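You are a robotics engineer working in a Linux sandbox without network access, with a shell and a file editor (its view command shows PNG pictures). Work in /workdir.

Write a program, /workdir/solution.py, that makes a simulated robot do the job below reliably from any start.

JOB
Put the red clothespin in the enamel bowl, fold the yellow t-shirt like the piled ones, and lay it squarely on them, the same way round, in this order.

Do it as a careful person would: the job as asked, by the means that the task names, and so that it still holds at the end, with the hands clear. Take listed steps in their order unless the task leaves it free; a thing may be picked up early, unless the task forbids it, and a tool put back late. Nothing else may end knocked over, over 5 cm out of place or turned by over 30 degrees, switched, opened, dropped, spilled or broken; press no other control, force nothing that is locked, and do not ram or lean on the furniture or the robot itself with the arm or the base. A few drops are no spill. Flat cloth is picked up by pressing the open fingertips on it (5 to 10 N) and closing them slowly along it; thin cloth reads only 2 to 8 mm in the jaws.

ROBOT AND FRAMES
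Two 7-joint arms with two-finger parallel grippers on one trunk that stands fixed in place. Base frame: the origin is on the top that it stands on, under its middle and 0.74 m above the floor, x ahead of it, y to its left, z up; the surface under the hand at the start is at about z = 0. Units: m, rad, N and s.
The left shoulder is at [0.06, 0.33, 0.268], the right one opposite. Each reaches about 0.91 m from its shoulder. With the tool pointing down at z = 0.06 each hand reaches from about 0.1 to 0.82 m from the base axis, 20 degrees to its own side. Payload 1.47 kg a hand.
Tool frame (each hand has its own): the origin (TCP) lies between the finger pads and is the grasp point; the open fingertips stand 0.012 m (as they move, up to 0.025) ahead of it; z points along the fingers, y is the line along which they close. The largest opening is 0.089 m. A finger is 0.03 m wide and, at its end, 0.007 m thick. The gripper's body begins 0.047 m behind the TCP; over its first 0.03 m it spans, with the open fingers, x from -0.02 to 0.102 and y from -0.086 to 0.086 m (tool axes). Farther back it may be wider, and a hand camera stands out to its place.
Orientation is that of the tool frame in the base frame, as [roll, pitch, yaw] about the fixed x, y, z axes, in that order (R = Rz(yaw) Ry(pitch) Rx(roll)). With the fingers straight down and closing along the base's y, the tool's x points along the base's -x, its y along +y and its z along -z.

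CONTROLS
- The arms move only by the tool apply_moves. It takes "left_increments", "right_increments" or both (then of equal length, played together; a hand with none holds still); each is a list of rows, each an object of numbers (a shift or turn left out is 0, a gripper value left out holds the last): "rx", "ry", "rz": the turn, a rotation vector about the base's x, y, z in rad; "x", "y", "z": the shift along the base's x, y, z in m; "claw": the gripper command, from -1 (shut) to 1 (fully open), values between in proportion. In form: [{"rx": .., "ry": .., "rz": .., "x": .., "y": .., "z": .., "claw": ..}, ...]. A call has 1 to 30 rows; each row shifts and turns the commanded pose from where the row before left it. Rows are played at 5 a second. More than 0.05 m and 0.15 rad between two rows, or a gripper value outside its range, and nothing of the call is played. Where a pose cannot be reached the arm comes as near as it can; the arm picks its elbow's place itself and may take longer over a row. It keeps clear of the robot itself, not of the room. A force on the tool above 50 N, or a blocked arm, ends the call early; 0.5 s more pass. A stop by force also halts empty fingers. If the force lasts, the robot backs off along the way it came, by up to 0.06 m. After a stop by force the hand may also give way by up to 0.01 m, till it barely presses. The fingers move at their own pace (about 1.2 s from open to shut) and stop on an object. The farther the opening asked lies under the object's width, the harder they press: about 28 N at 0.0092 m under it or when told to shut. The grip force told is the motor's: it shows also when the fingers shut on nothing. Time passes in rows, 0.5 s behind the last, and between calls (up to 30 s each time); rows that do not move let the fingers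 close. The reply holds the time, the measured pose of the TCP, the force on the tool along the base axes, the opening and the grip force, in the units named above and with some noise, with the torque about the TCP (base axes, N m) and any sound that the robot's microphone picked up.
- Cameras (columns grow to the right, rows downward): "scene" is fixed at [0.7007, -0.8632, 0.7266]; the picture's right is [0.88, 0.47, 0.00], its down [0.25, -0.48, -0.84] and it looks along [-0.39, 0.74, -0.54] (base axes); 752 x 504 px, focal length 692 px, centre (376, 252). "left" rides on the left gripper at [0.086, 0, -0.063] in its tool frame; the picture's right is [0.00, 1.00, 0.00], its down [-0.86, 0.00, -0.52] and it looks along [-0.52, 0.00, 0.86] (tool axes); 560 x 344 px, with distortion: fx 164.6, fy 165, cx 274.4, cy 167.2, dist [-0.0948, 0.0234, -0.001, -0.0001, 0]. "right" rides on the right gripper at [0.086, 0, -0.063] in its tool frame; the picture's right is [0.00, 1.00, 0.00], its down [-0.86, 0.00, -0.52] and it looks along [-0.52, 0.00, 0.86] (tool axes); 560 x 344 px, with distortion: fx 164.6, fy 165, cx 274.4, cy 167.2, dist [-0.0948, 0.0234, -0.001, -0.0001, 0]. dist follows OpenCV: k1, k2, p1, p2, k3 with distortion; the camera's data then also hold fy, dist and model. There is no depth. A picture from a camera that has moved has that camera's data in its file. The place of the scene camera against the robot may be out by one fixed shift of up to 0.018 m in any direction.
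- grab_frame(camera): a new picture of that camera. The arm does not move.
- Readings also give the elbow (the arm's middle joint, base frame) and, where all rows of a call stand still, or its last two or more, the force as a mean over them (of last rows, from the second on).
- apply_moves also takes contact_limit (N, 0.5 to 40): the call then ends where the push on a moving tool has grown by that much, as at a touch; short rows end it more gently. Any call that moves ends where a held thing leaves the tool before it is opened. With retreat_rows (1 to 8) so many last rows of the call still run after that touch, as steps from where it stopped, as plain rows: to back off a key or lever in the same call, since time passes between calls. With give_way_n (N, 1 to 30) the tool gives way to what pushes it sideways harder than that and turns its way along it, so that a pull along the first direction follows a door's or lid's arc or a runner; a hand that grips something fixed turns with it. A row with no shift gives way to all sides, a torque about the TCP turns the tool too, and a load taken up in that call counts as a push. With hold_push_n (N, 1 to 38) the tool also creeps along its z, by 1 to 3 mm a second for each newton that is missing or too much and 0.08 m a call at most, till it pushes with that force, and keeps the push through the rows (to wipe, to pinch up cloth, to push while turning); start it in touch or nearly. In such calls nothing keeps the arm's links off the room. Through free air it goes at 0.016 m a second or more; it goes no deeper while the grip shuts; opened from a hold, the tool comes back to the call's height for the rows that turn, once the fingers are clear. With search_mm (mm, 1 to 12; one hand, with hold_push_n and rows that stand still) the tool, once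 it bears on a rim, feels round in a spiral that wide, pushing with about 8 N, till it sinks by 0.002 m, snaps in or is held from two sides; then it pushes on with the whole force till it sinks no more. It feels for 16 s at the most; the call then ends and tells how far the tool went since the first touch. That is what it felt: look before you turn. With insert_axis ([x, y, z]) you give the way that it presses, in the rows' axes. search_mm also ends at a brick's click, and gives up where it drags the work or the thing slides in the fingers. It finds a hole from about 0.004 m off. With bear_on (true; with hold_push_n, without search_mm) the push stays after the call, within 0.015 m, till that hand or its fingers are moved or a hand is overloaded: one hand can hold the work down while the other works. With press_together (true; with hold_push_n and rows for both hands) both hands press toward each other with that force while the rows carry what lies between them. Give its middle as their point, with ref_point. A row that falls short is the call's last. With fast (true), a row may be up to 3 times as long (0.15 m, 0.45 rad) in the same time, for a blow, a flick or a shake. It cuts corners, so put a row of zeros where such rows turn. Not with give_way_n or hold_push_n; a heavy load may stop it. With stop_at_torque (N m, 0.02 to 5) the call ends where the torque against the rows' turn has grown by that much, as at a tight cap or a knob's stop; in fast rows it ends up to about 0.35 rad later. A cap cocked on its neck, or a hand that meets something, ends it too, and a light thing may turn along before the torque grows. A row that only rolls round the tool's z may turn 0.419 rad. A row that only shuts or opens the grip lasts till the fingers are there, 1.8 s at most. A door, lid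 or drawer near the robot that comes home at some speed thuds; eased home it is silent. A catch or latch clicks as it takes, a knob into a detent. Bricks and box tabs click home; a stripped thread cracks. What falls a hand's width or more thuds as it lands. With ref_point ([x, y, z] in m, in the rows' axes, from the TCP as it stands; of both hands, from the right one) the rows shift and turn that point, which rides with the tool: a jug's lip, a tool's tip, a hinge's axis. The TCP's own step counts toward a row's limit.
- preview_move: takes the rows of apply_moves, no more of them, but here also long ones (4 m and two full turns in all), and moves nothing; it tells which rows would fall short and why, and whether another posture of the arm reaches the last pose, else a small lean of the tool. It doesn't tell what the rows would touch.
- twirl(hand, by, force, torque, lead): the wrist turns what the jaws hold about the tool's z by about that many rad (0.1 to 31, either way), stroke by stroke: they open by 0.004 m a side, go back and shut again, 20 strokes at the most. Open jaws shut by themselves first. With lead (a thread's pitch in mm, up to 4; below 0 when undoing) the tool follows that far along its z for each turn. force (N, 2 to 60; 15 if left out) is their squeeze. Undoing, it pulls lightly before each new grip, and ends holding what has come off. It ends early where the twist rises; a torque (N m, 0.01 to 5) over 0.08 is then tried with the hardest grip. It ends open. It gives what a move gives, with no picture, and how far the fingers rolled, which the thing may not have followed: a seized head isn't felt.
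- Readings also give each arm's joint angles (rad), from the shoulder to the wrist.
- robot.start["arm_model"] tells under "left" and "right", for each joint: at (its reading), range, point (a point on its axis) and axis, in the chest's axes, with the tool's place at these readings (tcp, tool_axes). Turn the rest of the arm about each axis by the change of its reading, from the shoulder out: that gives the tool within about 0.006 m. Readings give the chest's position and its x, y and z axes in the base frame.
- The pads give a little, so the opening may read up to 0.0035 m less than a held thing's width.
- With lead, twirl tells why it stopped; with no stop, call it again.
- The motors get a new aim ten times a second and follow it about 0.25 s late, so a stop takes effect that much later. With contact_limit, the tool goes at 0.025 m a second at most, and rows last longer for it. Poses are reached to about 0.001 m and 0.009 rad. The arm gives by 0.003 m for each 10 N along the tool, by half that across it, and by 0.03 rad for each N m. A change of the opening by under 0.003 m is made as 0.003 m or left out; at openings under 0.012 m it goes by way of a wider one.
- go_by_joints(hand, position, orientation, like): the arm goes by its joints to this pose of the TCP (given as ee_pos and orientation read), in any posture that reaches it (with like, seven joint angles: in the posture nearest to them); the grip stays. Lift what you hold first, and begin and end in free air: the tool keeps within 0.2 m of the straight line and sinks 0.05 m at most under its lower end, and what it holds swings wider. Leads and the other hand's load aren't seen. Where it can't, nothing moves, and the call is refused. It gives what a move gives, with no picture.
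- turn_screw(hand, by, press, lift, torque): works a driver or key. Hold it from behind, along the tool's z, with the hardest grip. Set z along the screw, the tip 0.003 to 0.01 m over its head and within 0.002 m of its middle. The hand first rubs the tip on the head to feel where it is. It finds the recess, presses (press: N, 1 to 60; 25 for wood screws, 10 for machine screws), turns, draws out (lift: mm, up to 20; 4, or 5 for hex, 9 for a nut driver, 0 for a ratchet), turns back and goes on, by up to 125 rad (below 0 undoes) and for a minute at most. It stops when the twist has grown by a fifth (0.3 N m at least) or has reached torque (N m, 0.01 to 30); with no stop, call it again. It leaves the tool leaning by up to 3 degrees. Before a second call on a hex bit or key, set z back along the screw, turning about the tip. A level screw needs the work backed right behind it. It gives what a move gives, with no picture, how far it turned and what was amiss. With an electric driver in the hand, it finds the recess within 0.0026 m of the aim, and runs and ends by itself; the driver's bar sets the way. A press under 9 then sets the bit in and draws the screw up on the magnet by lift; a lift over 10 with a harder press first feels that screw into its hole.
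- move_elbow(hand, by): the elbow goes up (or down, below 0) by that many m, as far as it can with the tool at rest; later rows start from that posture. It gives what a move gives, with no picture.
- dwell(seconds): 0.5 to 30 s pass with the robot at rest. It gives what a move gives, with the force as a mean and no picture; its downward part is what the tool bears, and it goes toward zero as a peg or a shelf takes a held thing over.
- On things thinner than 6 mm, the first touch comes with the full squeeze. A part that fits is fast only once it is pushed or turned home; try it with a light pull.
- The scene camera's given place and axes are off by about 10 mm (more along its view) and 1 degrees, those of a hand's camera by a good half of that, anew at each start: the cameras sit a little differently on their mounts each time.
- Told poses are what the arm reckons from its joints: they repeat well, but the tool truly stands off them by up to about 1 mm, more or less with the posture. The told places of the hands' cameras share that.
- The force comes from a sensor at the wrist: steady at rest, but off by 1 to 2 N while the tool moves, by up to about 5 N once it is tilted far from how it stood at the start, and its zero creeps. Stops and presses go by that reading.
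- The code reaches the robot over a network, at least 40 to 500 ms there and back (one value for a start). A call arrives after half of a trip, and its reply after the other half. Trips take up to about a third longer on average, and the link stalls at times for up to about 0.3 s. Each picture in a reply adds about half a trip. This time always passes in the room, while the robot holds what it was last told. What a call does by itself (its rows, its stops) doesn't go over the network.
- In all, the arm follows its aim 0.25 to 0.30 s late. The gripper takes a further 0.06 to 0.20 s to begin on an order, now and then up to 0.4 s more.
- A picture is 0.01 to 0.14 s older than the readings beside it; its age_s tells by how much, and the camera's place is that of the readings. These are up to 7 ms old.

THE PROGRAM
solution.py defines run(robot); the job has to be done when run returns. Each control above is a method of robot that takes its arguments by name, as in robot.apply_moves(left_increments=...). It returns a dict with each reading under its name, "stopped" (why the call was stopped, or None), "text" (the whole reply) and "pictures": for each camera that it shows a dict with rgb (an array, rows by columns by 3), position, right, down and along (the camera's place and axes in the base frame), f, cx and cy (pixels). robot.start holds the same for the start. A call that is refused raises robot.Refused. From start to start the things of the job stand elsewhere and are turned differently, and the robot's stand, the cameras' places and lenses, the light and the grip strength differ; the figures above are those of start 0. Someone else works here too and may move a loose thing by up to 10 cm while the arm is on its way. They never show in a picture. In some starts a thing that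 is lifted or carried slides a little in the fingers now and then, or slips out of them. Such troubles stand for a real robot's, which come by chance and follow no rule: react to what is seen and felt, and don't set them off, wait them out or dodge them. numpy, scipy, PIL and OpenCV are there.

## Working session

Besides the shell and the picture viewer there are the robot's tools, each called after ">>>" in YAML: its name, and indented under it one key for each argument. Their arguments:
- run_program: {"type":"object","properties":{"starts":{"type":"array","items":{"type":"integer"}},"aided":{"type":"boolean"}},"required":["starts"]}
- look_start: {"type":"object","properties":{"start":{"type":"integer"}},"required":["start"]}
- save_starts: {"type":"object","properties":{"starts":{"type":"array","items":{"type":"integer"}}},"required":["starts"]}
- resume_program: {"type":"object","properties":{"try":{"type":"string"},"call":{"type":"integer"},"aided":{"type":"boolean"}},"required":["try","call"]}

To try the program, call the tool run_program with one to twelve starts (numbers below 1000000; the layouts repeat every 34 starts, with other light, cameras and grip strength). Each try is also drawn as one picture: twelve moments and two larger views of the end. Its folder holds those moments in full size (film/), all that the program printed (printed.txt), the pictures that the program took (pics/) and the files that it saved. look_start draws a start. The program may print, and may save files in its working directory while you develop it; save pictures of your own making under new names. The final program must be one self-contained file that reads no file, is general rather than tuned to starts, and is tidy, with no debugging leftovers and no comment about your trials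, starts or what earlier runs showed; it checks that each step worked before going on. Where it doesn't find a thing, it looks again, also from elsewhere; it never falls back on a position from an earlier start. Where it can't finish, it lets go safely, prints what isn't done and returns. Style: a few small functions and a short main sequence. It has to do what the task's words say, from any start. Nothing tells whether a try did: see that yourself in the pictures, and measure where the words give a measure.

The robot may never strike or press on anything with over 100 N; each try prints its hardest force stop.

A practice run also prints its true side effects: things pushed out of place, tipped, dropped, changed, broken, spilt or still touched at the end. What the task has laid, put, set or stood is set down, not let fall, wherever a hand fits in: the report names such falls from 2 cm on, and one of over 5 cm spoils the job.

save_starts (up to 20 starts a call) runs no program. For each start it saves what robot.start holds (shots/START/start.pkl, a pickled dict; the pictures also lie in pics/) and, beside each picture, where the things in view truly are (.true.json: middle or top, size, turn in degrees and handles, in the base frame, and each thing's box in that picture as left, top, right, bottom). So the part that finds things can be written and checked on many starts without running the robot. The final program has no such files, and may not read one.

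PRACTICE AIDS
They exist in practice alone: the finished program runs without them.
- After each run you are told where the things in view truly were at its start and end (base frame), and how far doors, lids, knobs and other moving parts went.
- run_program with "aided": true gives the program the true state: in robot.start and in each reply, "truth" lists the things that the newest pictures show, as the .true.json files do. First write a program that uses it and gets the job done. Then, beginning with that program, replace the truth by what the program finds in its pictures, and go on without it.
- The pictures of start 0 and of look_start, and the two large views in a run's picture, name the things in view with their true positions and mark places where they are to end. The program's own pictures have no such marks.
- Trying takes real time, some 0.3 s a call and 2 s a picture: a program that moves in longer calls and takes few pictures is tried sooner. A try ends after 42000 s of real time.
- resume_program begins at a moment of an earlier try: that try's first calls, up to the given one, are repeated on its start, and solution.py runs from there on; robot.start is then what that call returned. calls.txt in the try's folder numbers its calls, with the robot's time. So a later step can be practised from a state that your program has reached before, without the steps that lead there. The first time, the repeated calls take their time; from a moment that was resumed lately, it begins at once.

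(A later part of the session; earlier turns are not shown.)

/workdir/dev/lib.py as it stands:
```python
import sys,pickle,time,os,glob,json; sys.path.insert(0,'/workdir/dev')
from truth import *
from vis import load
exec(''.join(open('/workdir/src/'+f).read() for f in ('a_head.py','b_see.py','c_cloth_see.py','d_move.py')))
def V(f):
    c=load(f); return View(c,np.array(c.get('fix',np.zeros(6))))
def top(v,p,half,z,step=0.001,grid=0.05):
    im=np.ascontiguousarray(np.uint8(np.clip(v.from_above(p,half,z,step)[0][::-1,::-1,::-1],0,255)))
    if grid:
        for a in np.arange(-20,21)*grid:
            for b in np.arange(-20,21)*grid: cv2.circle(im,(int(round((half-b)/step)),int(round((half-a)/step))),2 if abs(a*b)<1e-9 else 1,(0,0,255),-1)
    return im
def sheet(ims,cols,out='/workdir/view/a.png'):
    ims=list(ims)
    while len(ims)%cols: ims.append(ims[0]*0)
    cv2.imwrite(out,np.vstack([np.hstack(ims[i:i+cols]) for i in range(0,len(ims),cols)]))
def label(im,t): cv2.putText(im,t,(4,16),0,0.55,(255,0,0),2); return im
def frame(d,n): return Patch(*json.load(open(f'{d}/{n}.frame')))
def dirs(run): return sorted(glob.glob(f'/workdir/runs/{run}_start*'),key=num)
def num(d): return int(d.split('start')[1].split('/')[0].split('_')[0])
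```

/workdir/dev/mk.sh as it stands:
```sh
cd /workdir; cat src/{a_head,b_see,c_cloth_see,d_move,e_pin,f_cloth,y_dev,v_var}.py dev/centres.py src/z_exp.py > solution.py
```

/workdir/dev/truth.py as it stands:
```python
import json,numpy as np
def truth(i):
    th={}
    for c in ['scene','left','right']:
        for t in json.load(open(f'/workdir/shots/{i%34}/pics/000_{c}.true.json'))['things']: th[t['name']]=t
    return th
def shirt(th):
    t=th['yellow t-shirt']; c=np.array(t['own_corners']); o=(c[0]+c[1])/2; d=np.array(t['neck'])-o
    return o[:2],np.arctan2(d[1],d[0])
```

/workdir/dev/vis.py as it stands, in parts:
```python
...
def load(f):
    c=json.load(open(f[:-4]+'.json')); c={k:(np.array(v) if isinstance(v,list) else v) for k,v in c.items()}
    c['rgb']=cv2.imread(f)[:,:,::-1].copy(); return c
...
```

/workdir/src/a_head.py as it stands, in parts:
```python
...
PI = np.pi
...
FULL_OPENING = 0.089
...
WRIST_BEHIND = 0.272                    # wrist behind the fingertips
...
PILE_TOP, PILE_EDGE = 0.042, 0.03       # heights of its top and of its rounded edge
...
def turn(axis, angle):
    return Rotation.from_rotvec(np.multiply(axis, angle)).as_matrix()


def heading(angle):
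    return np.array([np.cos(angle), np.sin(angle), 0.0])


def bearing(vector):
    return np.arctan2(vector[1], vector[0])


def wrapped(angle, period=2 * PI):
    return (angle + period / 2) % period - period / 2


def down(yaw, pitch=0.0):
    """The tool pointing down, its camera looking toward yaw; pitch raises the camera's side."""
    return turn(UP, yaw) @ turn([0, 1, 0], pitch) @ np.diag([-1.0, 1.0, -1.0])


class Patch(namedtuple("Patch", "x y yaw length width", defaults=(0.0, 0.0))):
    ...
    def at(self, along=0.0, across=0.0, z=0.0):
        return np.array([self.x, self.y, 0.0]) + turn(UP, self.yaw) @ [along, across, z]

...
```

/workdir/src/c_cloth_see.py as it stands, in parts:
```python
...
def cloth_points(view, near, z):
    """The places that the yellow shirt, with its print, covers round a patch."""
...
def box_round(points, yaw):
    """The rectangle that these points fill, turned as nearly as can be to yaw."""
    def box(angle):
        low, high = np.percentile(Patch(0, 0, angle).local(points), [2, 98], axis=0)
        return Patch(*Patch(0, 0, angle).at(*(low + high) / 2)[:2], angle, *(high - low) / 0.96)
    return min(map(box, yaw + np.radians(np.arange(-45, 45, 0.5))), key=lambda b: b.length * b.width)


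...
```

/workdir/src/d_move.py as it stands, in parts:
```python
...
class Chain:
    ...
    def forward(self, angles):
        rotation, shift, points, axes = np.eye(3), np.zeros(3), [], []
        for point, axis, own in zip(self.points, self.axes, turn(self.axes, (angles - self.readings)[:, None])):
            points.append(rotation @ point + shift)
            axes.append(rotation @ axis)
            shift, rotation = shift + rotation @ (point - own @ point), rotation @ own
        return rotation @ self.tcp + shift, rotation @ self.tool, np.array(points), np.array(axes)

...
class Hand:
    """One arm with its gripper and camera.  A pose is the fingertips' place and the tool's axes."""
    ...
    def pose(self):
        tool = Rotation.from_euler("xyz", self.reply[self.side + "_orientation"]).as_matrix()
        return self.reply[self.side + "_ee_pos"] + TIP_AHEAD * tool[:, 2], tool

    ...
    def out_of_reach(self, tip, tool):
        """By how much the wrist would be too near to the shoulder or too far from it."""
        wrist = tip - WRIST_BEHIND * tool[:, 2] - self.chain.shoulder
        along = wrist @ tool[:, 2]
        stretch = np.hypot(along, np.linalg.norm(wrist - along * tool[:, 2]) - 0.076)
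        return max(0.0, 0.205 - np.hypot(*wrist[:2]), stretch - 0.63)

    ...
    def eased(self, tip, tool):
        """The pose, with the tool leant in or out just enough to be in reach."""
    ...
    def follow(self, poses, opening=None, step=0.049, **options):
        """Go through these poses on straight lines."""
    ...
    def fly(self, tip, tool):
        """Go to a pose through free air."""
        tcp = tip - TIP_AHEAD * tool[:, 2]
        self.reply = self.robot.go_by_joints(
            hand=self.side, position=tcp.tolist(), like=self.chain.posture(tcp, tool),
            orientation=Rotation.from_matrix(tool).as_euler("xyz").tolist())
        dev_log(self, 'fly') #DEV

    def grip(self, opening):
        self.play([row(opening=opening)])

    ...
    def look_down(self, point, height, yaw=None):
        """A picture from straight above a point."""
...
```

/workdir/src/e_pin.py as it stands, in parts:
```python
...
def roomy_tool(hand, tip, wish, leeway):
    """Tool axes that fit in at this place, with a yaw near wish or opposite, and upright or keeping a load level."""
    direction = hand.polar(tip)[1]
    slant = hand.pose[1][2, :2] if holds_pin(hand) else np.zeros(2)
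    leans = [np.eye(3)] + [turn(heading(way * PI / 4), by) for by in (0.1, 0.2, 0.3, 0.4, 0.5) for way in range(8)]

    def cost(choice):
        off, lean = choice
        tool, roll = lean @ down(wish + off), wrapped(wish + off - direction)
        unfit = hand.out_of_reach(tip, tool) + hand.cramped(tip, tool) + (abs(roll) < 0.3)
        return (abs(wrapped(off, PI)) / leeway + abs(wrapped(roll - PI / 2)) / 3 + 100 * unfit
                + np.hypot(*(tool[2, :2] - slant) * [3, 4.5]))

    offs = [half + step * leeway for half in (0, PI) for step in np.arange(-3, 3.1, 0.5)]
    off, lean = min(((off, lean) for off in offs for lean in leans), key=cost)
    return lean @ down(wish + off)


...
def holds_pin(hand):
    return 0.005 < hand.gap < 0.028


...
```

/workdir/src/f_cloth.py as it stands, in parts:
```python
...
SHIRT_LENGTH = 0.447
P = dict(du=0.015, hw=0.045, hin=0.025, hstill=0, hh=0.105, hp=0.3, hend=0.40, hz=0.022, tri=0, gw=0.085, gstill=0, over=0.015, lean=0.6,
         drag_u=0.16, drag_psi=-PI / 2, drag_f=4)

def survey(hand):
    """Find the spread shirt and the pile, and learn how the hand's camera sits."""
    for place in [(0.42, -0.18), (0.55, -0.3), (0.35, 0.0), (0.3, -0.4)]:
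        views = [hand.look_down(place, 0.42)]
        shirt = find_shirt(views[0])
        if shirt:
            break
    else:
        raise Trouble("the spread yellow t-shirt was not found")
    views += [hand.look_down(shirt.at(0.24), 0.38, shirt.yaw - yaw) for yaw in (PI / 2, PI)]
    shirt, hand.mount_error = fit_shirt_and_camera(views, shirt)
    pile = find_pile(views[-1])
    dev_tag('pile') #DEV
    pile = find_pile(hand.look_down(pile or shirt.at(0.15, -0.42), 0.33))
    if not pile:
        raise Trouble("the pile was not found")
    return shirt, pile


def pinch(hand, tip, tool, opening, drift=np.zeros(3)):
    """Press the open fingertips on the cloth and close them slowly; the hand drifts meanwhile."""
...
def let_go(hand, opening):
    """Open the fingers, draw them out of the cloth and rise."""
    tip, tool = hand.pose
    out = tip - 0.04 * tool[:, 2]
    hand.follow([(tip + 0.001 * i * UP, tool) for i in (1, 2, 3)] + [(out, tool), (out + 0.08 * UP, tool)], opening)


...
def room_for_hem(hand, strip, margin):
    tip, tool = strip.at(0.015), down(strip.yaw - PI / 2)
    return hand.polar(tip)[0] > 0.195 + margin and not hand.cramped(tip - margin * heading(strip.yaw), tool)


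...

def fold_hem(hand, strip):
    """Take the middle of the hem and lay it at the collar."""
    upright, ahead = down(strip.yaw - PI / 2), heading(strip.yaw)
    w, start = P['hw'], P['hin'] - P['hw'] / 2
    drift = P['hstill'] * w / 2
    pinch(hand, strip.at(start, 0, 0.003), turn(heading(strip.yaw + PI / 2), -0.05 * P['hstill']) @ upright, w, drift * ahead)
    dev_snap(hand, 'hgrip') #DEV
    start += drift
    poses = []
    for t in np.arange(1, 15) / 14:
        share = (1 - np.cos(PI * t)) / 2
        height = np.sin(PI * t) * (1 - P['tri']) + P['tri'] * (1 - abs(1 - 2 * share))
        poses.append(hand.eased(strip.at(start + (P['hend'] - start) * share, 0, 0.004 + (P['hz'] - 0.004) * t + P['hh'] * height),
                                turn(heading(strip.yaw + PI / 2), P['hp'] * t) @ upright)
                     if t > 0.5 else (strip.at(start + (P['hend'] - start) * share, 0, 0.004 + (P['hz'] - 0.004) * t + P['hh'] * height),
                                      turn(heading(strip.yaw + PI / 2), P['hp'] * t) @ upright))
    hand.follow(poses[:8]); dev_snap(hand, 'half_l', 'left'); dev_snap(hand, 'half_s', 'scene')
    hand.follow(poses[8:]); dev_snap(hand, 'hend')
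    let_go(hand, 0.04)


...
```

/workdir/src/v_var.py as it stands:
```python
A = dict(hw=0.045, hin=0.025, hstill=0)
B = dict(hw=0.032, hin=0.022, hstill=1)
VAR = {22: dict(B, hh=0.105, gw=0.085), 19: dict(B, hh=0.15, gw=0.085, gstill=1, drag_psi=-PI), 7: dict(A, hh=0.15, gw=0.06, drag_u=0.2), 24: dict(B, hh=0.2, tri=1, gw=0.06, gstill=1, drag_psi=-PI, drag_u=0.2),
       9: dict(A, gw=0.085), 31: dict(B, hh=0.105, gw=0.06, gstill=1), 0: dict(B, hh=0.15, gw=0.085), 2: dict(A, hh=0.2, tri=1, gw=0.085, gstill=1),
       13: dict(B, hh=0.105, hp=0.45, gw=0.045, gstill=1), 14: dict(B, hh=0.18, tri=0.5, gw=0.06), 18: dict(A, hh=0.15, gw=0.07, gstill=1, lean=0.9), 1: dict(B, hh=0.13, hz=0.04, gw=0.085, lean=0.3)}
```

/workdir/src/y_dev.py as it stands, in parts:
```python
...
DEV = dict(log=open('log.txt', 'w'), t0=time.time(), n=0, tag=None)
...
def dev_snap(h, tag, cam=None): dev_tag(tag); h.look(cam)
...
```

View /workdir/view/a.png

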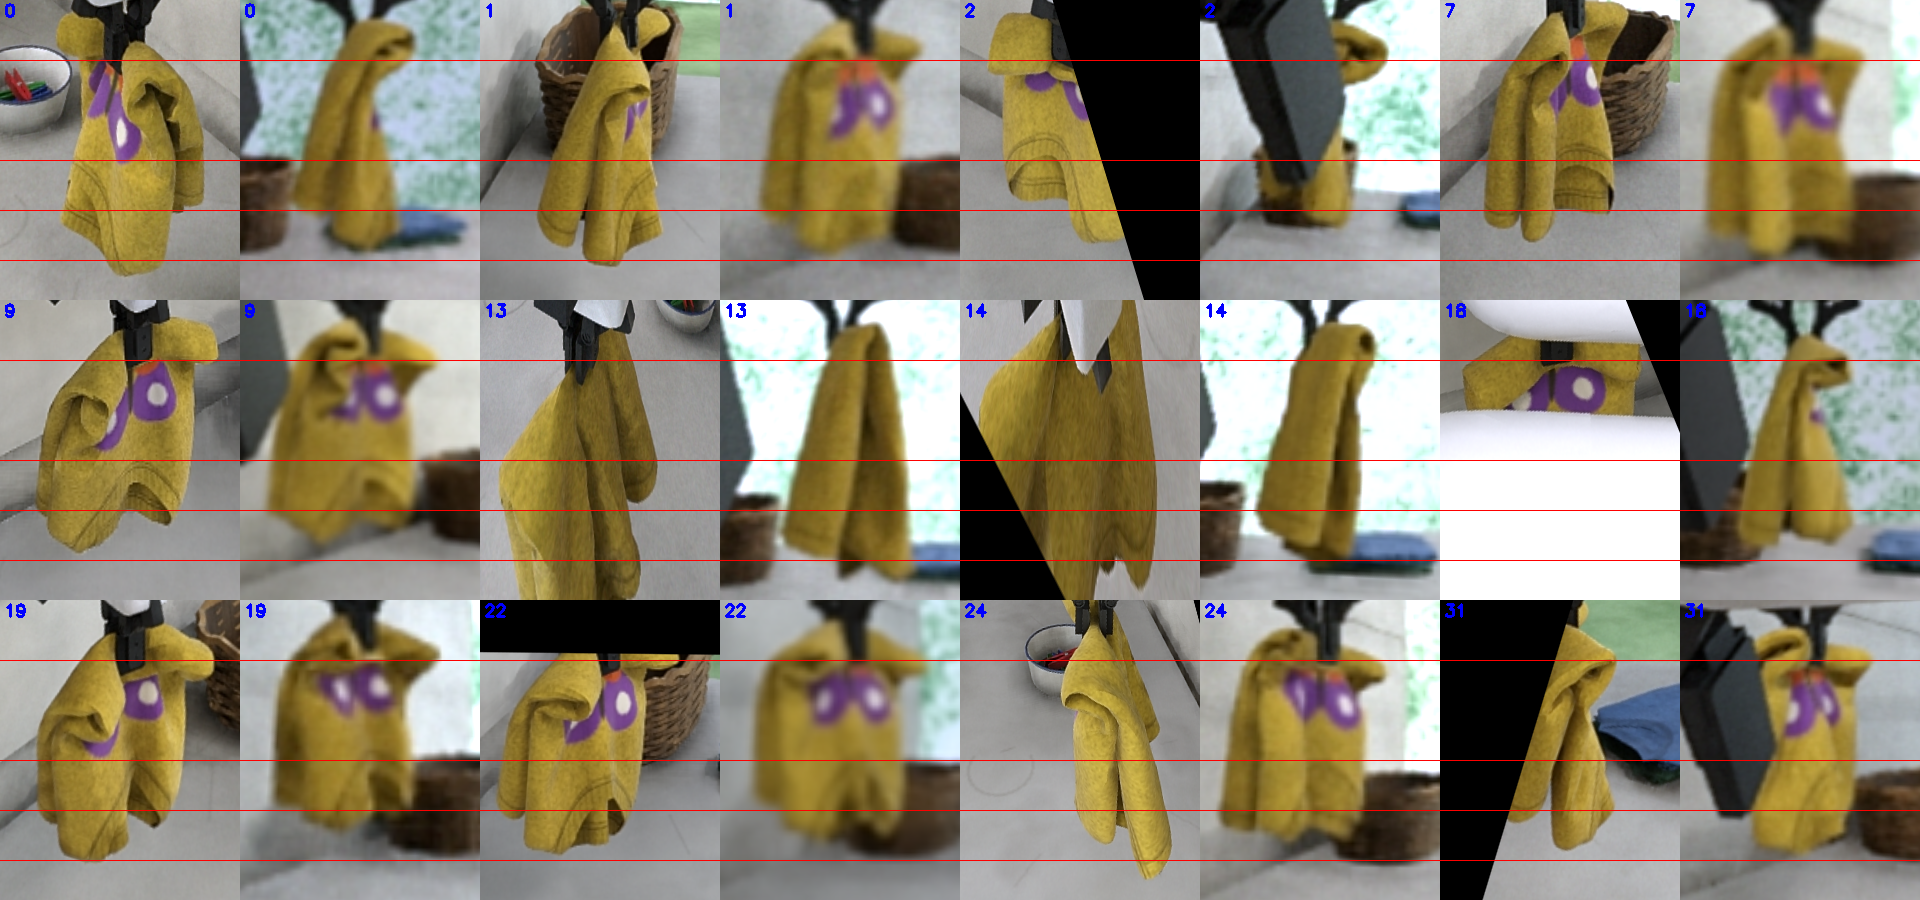

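```bash
cd /workdir; python3 - <<'E'
import re
s=open('src/f_cloth.py').read()
s=s.replace(s[s.index('P = dict('):s.index('def survey')],'''P = dict(du=0.015, hw=0.085, hh=0.09, hp=0.4, hz=0.022, hend=0.422, hwipe=1, hwz=0.014, gw=0.085, over=0.02, lean0=0.0, lean=0.6, wipe=1, wz=0.012, arc=1.0,
         drag_u=0.16, drag_psi=-PI / 2, drag_f=4)


''')
s=s[:s.index('def fold_hem')]+'''def leant(hand, track, along, z, wish):
    """A pose on a track, jaws closing along it, with the wrist leading by as nearly wish as is in reach."""
    tip, axis, upright = track.at(along, 0, z), heading(track.yaw + PI / 2), down(track.yaw - PI / 2)
    for lean in sorted(wish + np.arange(-1.0, 1.01, 0.02), key=lambda lean: abs(lean - wish)):
        if -0.5 < lean < 1.0 and not hand.out_of_reach(tip, turn(axis, lean) @ upright):
            return tip, turn(axis, lean) @ upright
    return hand.eased(tip, turn(axis, wish) @ upright)


def gather(hand, track, edge, width, thickness):
    """Push an edge up against a finger that stands on the cloth.  Gives that finger's place along the track."""
    tool = turn(heading(track.yaw + PI / 2), -thickness / width) @ down(track.yaw - PI / 2)
    pinch(hand, track.at(edge - 0.008 + width / 2, 0, 0.003 + thickness), tool, width, width / 2 * heading(track.yaw))
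    return edge - 0.008 + width


def wipe_out(hand, track, start, end, z, kind):
    """Let go of a gathered edge and wipe it flat."""
    if kind == 0:
        return let_go(hand, 0.04)
    if kind == 1:
        hand.follow([leant(hand, track, start, z + 0.004, 0.1)] + [leant(hand, track, start + 0.004 * i, z + 0.002, 0.1) for i in (1, 2)])
        hand.follow([leant(hand, track, start + 0.01 + 0.001 * i, z, 0.05) for i in (1, 2, 3)] +
                    [leant(hand, track, along, z - 0.001, 0.05) for along in np.linspace(start + 0.025, end + 0.035, 7)] +
                    [leant(hand, track, end + 0.035, z + h, 0.05) for h in (0.03, 0.1)], 0.04)
        return
    let_go(hand, 0.04)
    dev_snap(hand, 'roll%d' % (z > 0.04)) #DEV
    path = [(start - 0.05, z + h) for h in (0.07, 0.03, 0.008)] + [(along, z) for along in np.linspace(start - 0.05, end + 0.015, 9)] + [(end + 0.015, z + h) for h in (0.03, 0.1)]
    if kind == 2:
        hand.follow([leant(hand, track, along, height, 0.15) for along, height in path], 0.0)
    else:
        tool = down(track.yaw - PI * (z < 0.04) )
        poses = [hand.eased(track.at(along, 0, height - 0.012), tool) for along, height in path]
        hand.grip(FULL_OPENING)
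        hand.fly(*poses[0])
        hand.follow(poses[1:])


def fold_hem(hand, strip):
    """Take the middle of the hem and lay it at the collar."""
    start = gather(hand, strip, 0.0, P['hw'], 0.001)
    dev_snap(hand, 'hgrip') #DEV
    end = P['hend'] - start
    poses = [leant(hand, strip, start + (end - start) * (1 - np.cos(PI * t)) / 2, 0.004 + (P['hz'] - 0.004) * t + P['hh'] * np.sin(PI * t), P['hp'] * t)
             for t in np.arange(1, 13) / 12]
    hand.follow(poses); dev_snap(hand, 'hend'); dev_snap(hand, 'hend_s', 'scene')
    wipe_out(hand, strip, end, P['hend'], P['hwz'], P['hwipe'])


def see_packet(hand, near, z):
    points = cloth_points(hand.look_down(near, 0.3 + z), near, z)
    return box_round(points, near.yaw)


def lay_on_pile(hand, packet, pile):
    """Lift the packet by its fold, turn it round, and lay it over on the pile, collar first."""
    start = gather(hand, packet, -packet.length / 2, P['gw'], 0.008)
    dev_snap(hand, 'ggrip') #DEV
    lying = packet.length / 2 - start + 0.02
    hanging = lying + 0.012
    top = hanging + 0.13
    hand.follow([leant(hand, packet, start + 0.1 * t * t, 0.02 + (top - 0.02) * t, 0.0) for t in np.arange(1, 9) / 8])
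    track = pile._replace(yaw=packet.yaw + wrapped(pile.yaw - packet.yaw) - PI)
    collar = -pile.length / 2 - 0.005
    first = collar - P['over']
    here, there = packet.at(start + 0.1, 0, top), track.at(first, 0, PILE_TOP + hanging + 0.03)
    last_tool = leant(hand, track, first, there[2], P['lean0'])[1]
    tilt = Rotation.from_matrix(last_tool @ down(track.yaw - PI / 2).T).as_rotvec()
    hand.follow([hand.eased(here + (there - here) * [t, t, t ** 4], turn(tilt, t ** 3) @ down(packet.yaw + (track.yaw - packet.yaw) * t - PI / 2)) for t in np.arange(1, 27) / 26])
    dev_snap(hand, 'hang_l', 'left'); dev_snap(hand, 'hang_s', 'scene'); dev_snap(hand, 'hang') #DEV
    end = collar + lying
    def curve(t): return P['arc'] * np.sin(PI / 2 * t) + (1 - P['arc']) * t
    hand.follow([leant(hand, track, first + (end - first) * curve(t), PILE_TOP + 0.018 * t + hanging * curve(1 - t) * (1 - 0.05 * (1 - t)), P['lean0'] + (P['lean'] - P['lean0']) * t)
                 for t in np.arange(0, 13) / 12])
    dev_snap(hand, 'laid'); dev_snap(hand, 'laid_s', 'scene') #DEV
    wipe_out(hand, track, end, pile.length / 2, PILE_TOP + P['wz'], P['wipe'])
'''
s=s.replace("tip, tool = strip.at(0.015), down","tip, tool = strip.at(0.025), down")
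open('src/f_cloth.py','w').write(s)

s=open('src/e_pin.py').read()
s=s.replace('''    slant = hand.pose[1][2, :2] if holds_pin(hand) else np.zeros(2)
''','''    slant = hand.pose[1][2, :2] if holds_pin(hand) else np.zeros(2)
''')
s=s.replace('''        return (abs(wrapped(off, PI)) / leeway + abs(wrapped(roll - PI / 2)) / 3 + 100 * unfit
''','''        toward_wall = max(0.0, -tool[:, 2] @ heading(bearing(tip))) if holds_pin(hand) else 0.0
        return (abs(wrapped(off, PI)) / leeway + abs(wrapped(roll - PI / 2)) / 3 + 100 * unfit + 15 * toward_wall
''')
open('src/e_pin.py','w').write(s)
open('src/v_var.py','w').write('''

VAR = {9: dict(hwipe=1, wipe=1), 24: dict(hwipe=2, wipe=2, over=0.045), 7: dict(hwipe=3, wipe=3, lean0=0.6), 19: dict(hw=0.06, hh=0.1, hwipe=1, wipe=1, wz=0.017, over=0.045, arc=0.5),
       22: dict(hw=0.06, hh=0.1, hwipe=2, wipe=2, wz=0.017, lean0=0.8, lean=0.8), 1: dict(hw=0.032, hh=0.105, hp=0.7, hwipe=0, wipe=1, gw=0.07, over=0.06),
       0: dict(hwipe=1, hwz=0.018, hp=0.1, wipe=1, lean0=0.9), 2: dict(hwipe=2, hwz=0.018, hh=0.06, wipe=2, over=0.04, lean0=0.8), 13: dict(hwipe=1, hh=0.12, wipe=3, over=0.04, lean0=0.3, lean=0.3),
       14: dict(hw=0.045, hh=0.1, hwipe=1, wipe=1, wz=0.008, lean0=0.6, arc=0.3), 18: dict(hw=0.032, hh=0.08, hp=0.6, hwipe=1, wipe=1, over=0.0, lean0=0.3, lean=0.2), 31: dict(hwipe=1, hh=0.06, hp=0.6, wipe=2, lean=0.2, over=0.03)}
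''')
s=open('src/z_exp.py').read()
open('src/z_exp.py','w').write(s)
E
bash dev/mk.sh; python3 dev/mock.py 9 24 7 19 22 1 0 2 13 14 18 31 2>&1 | cut -c1-200
```

```text
start 9
end [ -2.  -2. 219. 180.] 1 4
  clock 123
start 24
end [ -2.  -2. 219. 180.] -1 5
  clock 138
start 7
end [ -2.  -2. 219. 180.] 1 5
  clock 142
start 19
end [ -2.  -2. 219. 180.] -1 4
  clock 135
start 22
end [ -2.  -2. 219. 180.] 1 5
  clock 137
start 1
  IK row ['dev_run', 'fold_hem', 'gather', 'pinch', 'follow', 'play'] right [ 0.19 -0.19  0.07] 0.035 [ 0.8 -0.9 -0.   3.2 -0.   0.8 -0.7]
  IK row ['dev_run', 'fold_hem', 'gather', 'pinch', 'follow', 'play'] right [ 0.19 -0.19  0.04] 0.06 [ 0.8 -0.7 -0.   3.2 -0.   0.6 -0.7]
  IK row ['dev_run', 'fold_hem', 'gather', 'pinch', 'follow', 'play'] right [ 0.19 -0.19  0.03] 0.063 [ 0.8 -0.6 -0.   3.2 -0.1  0.5 -0.7]
  IK row ['dev_run', 'fold_hem', 'gather', 'pinch', 'play'] right [ 0.19 -0.19  0.03] 0.064 [ 0.8 -0.6 -0.   3.2 -0.1  0.5 -0.7]
  IK row ['dev_run', 'fold_hem', 'gather', 'pinch', 'play'] right [ 0.19 -0.19  0.03] 0.056 [ 0.8 -0.6 -0.   3.2 -0.1  0.5 -0.7]
  IK row ['dev_run', 'fold_hem', 'gather', 'pinch', 'play'] right [ 0.2  -0.19  0.03] 0.049 [ 0.8 -0.6 -0.   3.2 -0.1  0.5 -0.7]
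  IK row ['dev_run', 'fold_hem', 'gather', 'pinch', 'play'] right [ 0.2  -0.19  0.03] 0.042 [ 0.8 -0.5 -0.   3.2 -0.1  0.4 -0.8]
  IK row ['dev_run', 'fold_hem', 'gather', 'pinch', 'play'] right [ 0.21 -0.19  0.03] 0.035 [ 0.8 -0.5 -0.   3.2 -0.1  0.4 -0.8]
  IK row ['dev_run', 'fold_hem', 'gather', 'pinch', 'play'] right [ 0.21 -0.19  0.03] 0.035 [ 0.8 -0.5 -0.   3.2 -0.1  0.4 -0.8]
  IK row ['dev_run', 'fold_hem', 'wipe_out', 'let_go', 'follow', 'play'] right [ 0.62 -0.19  0.12] 0.006 [ 0.2  1.2  0.   0.5  0.1  2.  -1.4]
  IK row ['dev_run', 'fold_hem', 'wipe_out', 'let_go', 'follow', 'play'] right [ 0.62 -0.19  0.16] 0.012 [ 0.2  1.1  0.   0.5  0.1  2.1 -1.3]
end [ -2.  -2. 219. 180.] -1 4
  clock 120
start 0
end [ -2.  -2. 219. 180.] 1 4
  clock 123
start 2
end [ -2.  -2. 219. 180.] -1 4
  clock 127
start 13
end [ -2.  -2. 219. 180.] -1 4
  clock 126
start 14
end [ -2.  -2. 219. 180.] -1 4
  clock 123
start 18
end [ -2.  -2. 219. 180.] -1 4
  clock 122
start 31
  IK row ['dev_run', 'put_pin_in_bowl', 'setpin', 'set_pin_in_bowl', 'follow', 'play'] left [0.17 0.5  0.06] 0.004 [-1.  -0.7  0.   3.2 -0.   0.7 -0.8]
  IK row ['dev_run', 'put_pin_in_bowl', 'setpin', 'set_pin_in_bowl', 'follow', 'play'] left [0.17 0.5  0.06] 0.005 [-1.  -0.7  0.   3.2 -0.   0.7 -0.8]
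  IK row ['dev_run', 'put_pin_in_bowl', 'setpin', 'set_pin_in_bowl', 'follow', 'play'] left [0.17 0.5  0.06] 0.006 [-1.  -0.7  0.   3.2 -0.   0.7 -0.8]
  IK row ['dev_run', 'put_pin_in_bowl', 'setpin', 'set_pin_in_bowl', 'follow', 'play'] left [0.17 0.5  0.06] 0.007 [-1.  -0.7  0.   3.2 -0.   0.7 -0.8]
  IK row ['dev_run', 'put_pin_in_bowl', 'setpin', 'set_pin_in_bowl', 'follow', 'play'] left [0.17 0.5  0.06] 0.008 [-1.  -0.7  0.   3.2 -0.   0.7 -0.8]
  IK row ['dev_run', 'put_pin_in_bowl', 'setpin', 'set_pin_in_bowl', 'follow', 'play'] left [0.17 0.5  0.06] 0.009 [-1.  -0.7  0.   3.2 -0.   0.7 -0.8]
  IK row ['dev_run', 'put_pin_in_bowl', 'setpin', 'set_pin_in_bowl', 'follow', 'play'] left [0.17 0.5  0.06] 0.01 [-1.  -0.7  0.   3.2 -0.   0.6 -0.8]
  IK row ['dev_run', 'put_pin_in_bowl', 'setpin', 'set_pin_in_bowl', 'follow', 'play'] left [0.17 0.5  0.05] 0.01 [-1.  -0.7  0.   3.2 -0.   0.6 -0.8]
  IK row ['dev_run', 'put_pin_in_bowl', 'setpin', 'set_pin_in_bowl', 'follow', 'play'] left [0.17 0.5  0.05] 0.011 [-1.  -0.7  0.   3.2 -0.   0.6 -0.8]
  IK row ['dev_run', 'put_pin_in_bowl', 'setpin', 'set_pin_in_bowl', 'follow', 'play'] left [0.17 0.5  0.05] 0.012 [-1.  -0.7  0.   3.2 -0.   0.6 -0.8]
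  IK row ['dev_run', 'put_pin_in_bowl', 'setpin', 'set_pin_in_bowl', 'follow', 'play'] left [0.17 0.5  0.05] 0.013 [-1.  -0.6  0.   3.2 -0.   0.6 -0.8]
  IK row ['dev_run', 'put_pin_in_bowl', 'setpin', 'set_pin_in_bowl', 'follow', 'play'] left [0.17 0.5  0.05] 0.014 [-1.  -0.6  0.   3.2 -0.   0.6 -0.8]
  IK row ['dev_run', 'put_pin_in_bowl', 'setpin', 'set_pin_in_bowl', 'follow', 'play'] left [0.17 0.5  0.05] 0.014 [-1.  -0.6  0.   3.2 -0.   0.6 -0.8]
  IK row ['dev_run', 'put_pin_in_bowl', 'setpin', 'set_pin_in_bowl', 'follow', 'play'] left [0.17 0.5  0.04] 0.015 [-1.  -0.6  0.   3.2 -0.   0.6 -0.8]
  IK row ['dev_run', 'put_pin_in_bowl', 'setpin', 'set_pin_in_bowl', 'follow', 'play'] left [0.17 0.5  0.04] 0.016 [-1.  -0.6  0.   3.2 -0.   0.6 -0.8]
  IK row ['dev_run', 'put_pin_in_bowl', 'setpin', 'set_pin_in_bowl', 'follow', 'play'] left [0.17 0.5  0.04] 0.016 [-1.  -0.6  0.   3.2 -0.   0.6 -0.8]
  IK row ['dev_run', 'put_pin_in_bowl', 'setpin', 'set_pin_in_bowl', 'follow', 'play'] left [0.17 0.5  0.04] 0.017 [-1.  -0.6  0.   3.2 -0.   0.5 -0.8]
  IK row ['dev_run', 'put_pin_in_bowl', 'setpin', 'set_pin_in_bowl', 'follow', 'play'] left [0.17 0.5  0.04] 0.017 [-1.  -0.6  0.   3.2 -0.   0.5 -0.8]
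  IK row ['dev_run', 'put_pin_in_bowl', 'setpin', 'set_pin_in_bowl', 'follow', 'play'] left [0.17 0.5  0.04] 0.018 [-1.  -0.6  0.   3.2 -0.   0.5 -0.8]
  IK row ['dev_run', 'put_pin_in_bowl', 'setpin', 'set_pin_in_bowl', 'follow', 'play'] left [0.17 0.5  0.04] 0.018 [-1.  -0.6  0.   3.2 -0.   0.5 -0.8]
  IK row ['dev_run', 'put_pin_in_bowl', 'setpin', 'set_pin_in_bowl', 'follow', 'play'] left [0.17 0.5  0.03] 0.019 [-1.  -0.5  0.   3.2 -0.   0.5 -0.8]
  IK row ['dev_run', 'put_pin_in_bowl', 'setpin', 'set_pin_in_bowl', 'follow', 'play'] left [0.17 0.5  0.03] 0.019 [-1.  -0.5  0.   3.2 -0.   0.5 -0.8]
  IK row ['dev_run', 'put_pin_in_bowl', 'setpin', 'set_pin_in_bowl', 'follow', 'play'] left [0.17 0.5  0.03] 0.019 [-1.  -0.5  0.   3.2 -0.   0.5 -0.8]
  IK row ['dev_run', 'put_pin_in_bowl', 'setpin', 'set_pin_in_bowl', 'follow', 'play'] left [0.17 0.5  0.03] 0.02 [-1.  -0.5  0.   3.2 -0.   0.5 -0.8]
  IK row ['dev_run', 'put_pin_in_bowl', 'setpin', 'set_pin_in_bowl', 'grip', 'play'] left [0.17 0.5  0.03] 0.02 [-1.  -0.5  0.   3.2 -0.   0.5 -0.8]
  IK row ['dev_run', 'put_pin_in_bowl', 'setpin', 'set_pin_in_bowl', 'back_off', 'follow', 'play'] left [0.17 0.5  0.06] 0.008 [-1.  -0.7  0.   3.2 -0.   0.7 -0.8]
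end [ -2.  -2. 219. 180.] 1 5
  clock 136
```

```bash
cd /workdir; cat > /tmp/t.py <<'E'
exec(open('/workdir/dev/lib.py').read())
class R: pass
r=R(); r.start=pickle.load(open(f'/workdir/shots/1/start.pkl','rb')); h=Hand(r,'right'); c=h.chain
print(np.round(c.limits.T,2))
for q4 in (0,0.2,0.4,0.6,2.8,3.0,3.1,3.2,c.limits[3,1]):
    tcp,T,pts,ax=c.forward(np.array([0,0,0,q4,0,0.5,0])); 
    w=tcp+0.025*T[:,2]-WRIST_BEHIND*T[:,2]-c.shoulder; al=w@T[:,2]
    print(q4,np.round(pts[5]-c.shoulder,3),np.round(np.hypot(*(pts[5]-c.shoulder)[[0,2]]),3),np.round(w,3),np.round(np.hypot(al,np.linalg.norm(w-al*T[:,2])-0.076),3))
E
python3 /tmp/t.py
```

```text
[[-3.05 -2.02 -3.05 -0.05 -3.05 -1.66 -3.05]
 [ 3.05  2.06  3.05  3.16  3.05  3.11  3.05]]
0 [-0.025 -0.     0.635] 0.636 [-0.092  0.     0.672] 0.636
0.2 [ 0.045 -0.     0.644] 0.646 [-0.014  0.     0.693] 0.645
0.4 [ 0.115 -0.     0.639] 0.649 [0.067 0.    0.698] 0.649
0.6 [ 0.182 -0.     0.619] 0.646 [0.147 0.    0.687] 0.646
2.8 [ 0.24  -0.    -0.004] 0.24 [ 0.315  0.    -0.015] 0.24
3.0 [ 0.178 -0.    -0.035] 0.181 [ 0.249  0.    -0.062] 0.181
3.1 [ 0.144 -0.    -0.046] 0.151 [ 0.213  0.    -0.079] 0.151
3.2 [ 0.11  -0.    -0.053] 0.122 [ 0.175  0.    -0.093] 0.122
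3.15905 [ 0.124 -0.    -0.051] 0.134 [ 0.19   0.    -0.088] 0.134
```

```bash
cd /workdir; python3 - <<'E'
s=open('src/d_move.py').read()
s=s.replace("return max(0.0, 0.205 - np.hypot(*wrist[:2]), stretch - 0.63)","return max(0.0, 0.2 - np.hypot(*wrist[:2]), 0.136 - stretch, stretch - 0.63)")
open('src/d_move.py','w').write(s)
s=open('src/f_cloth.py').read()
s=s.replace("tip, tool = strip.at(0.025), down","tip, tool = strip.at(P['hw'] / 2 - 0.008), down").replace("> 0.195 + margin","> 0.208 + margin")
open('src/f_cloth.py','w').write(s)
E
bash dev/mk.sh; python3 dev/mock.py 9 24 7 19 22 1 0 2 13 14 18 31 2>&1 | cut -c1-200 | grep -v "^end\|clock"
```

```text
start 9
start 24
start 7
start 19
start 22
start 1
  IK row ['dev_run', 'fold_hem', 'wipe_out', 'let_go', 'follow', 'play'] right [ 0.62 -0.19  0.11] 0.005 [ 0.2  1.2  0.   0.5  0.2  2.  -1.2]
  IK row ['dev_run', 'fold_hem', 'wipe_out', 'let_go', 'follow', 'play'] right [ 0.62 -0.19  0.15] 0.011 [ 0.1  1.1  0.   0.5  0.2  2.1 -1.2]
start 0
start 2
start 13
start 14
start 18
start 31
```

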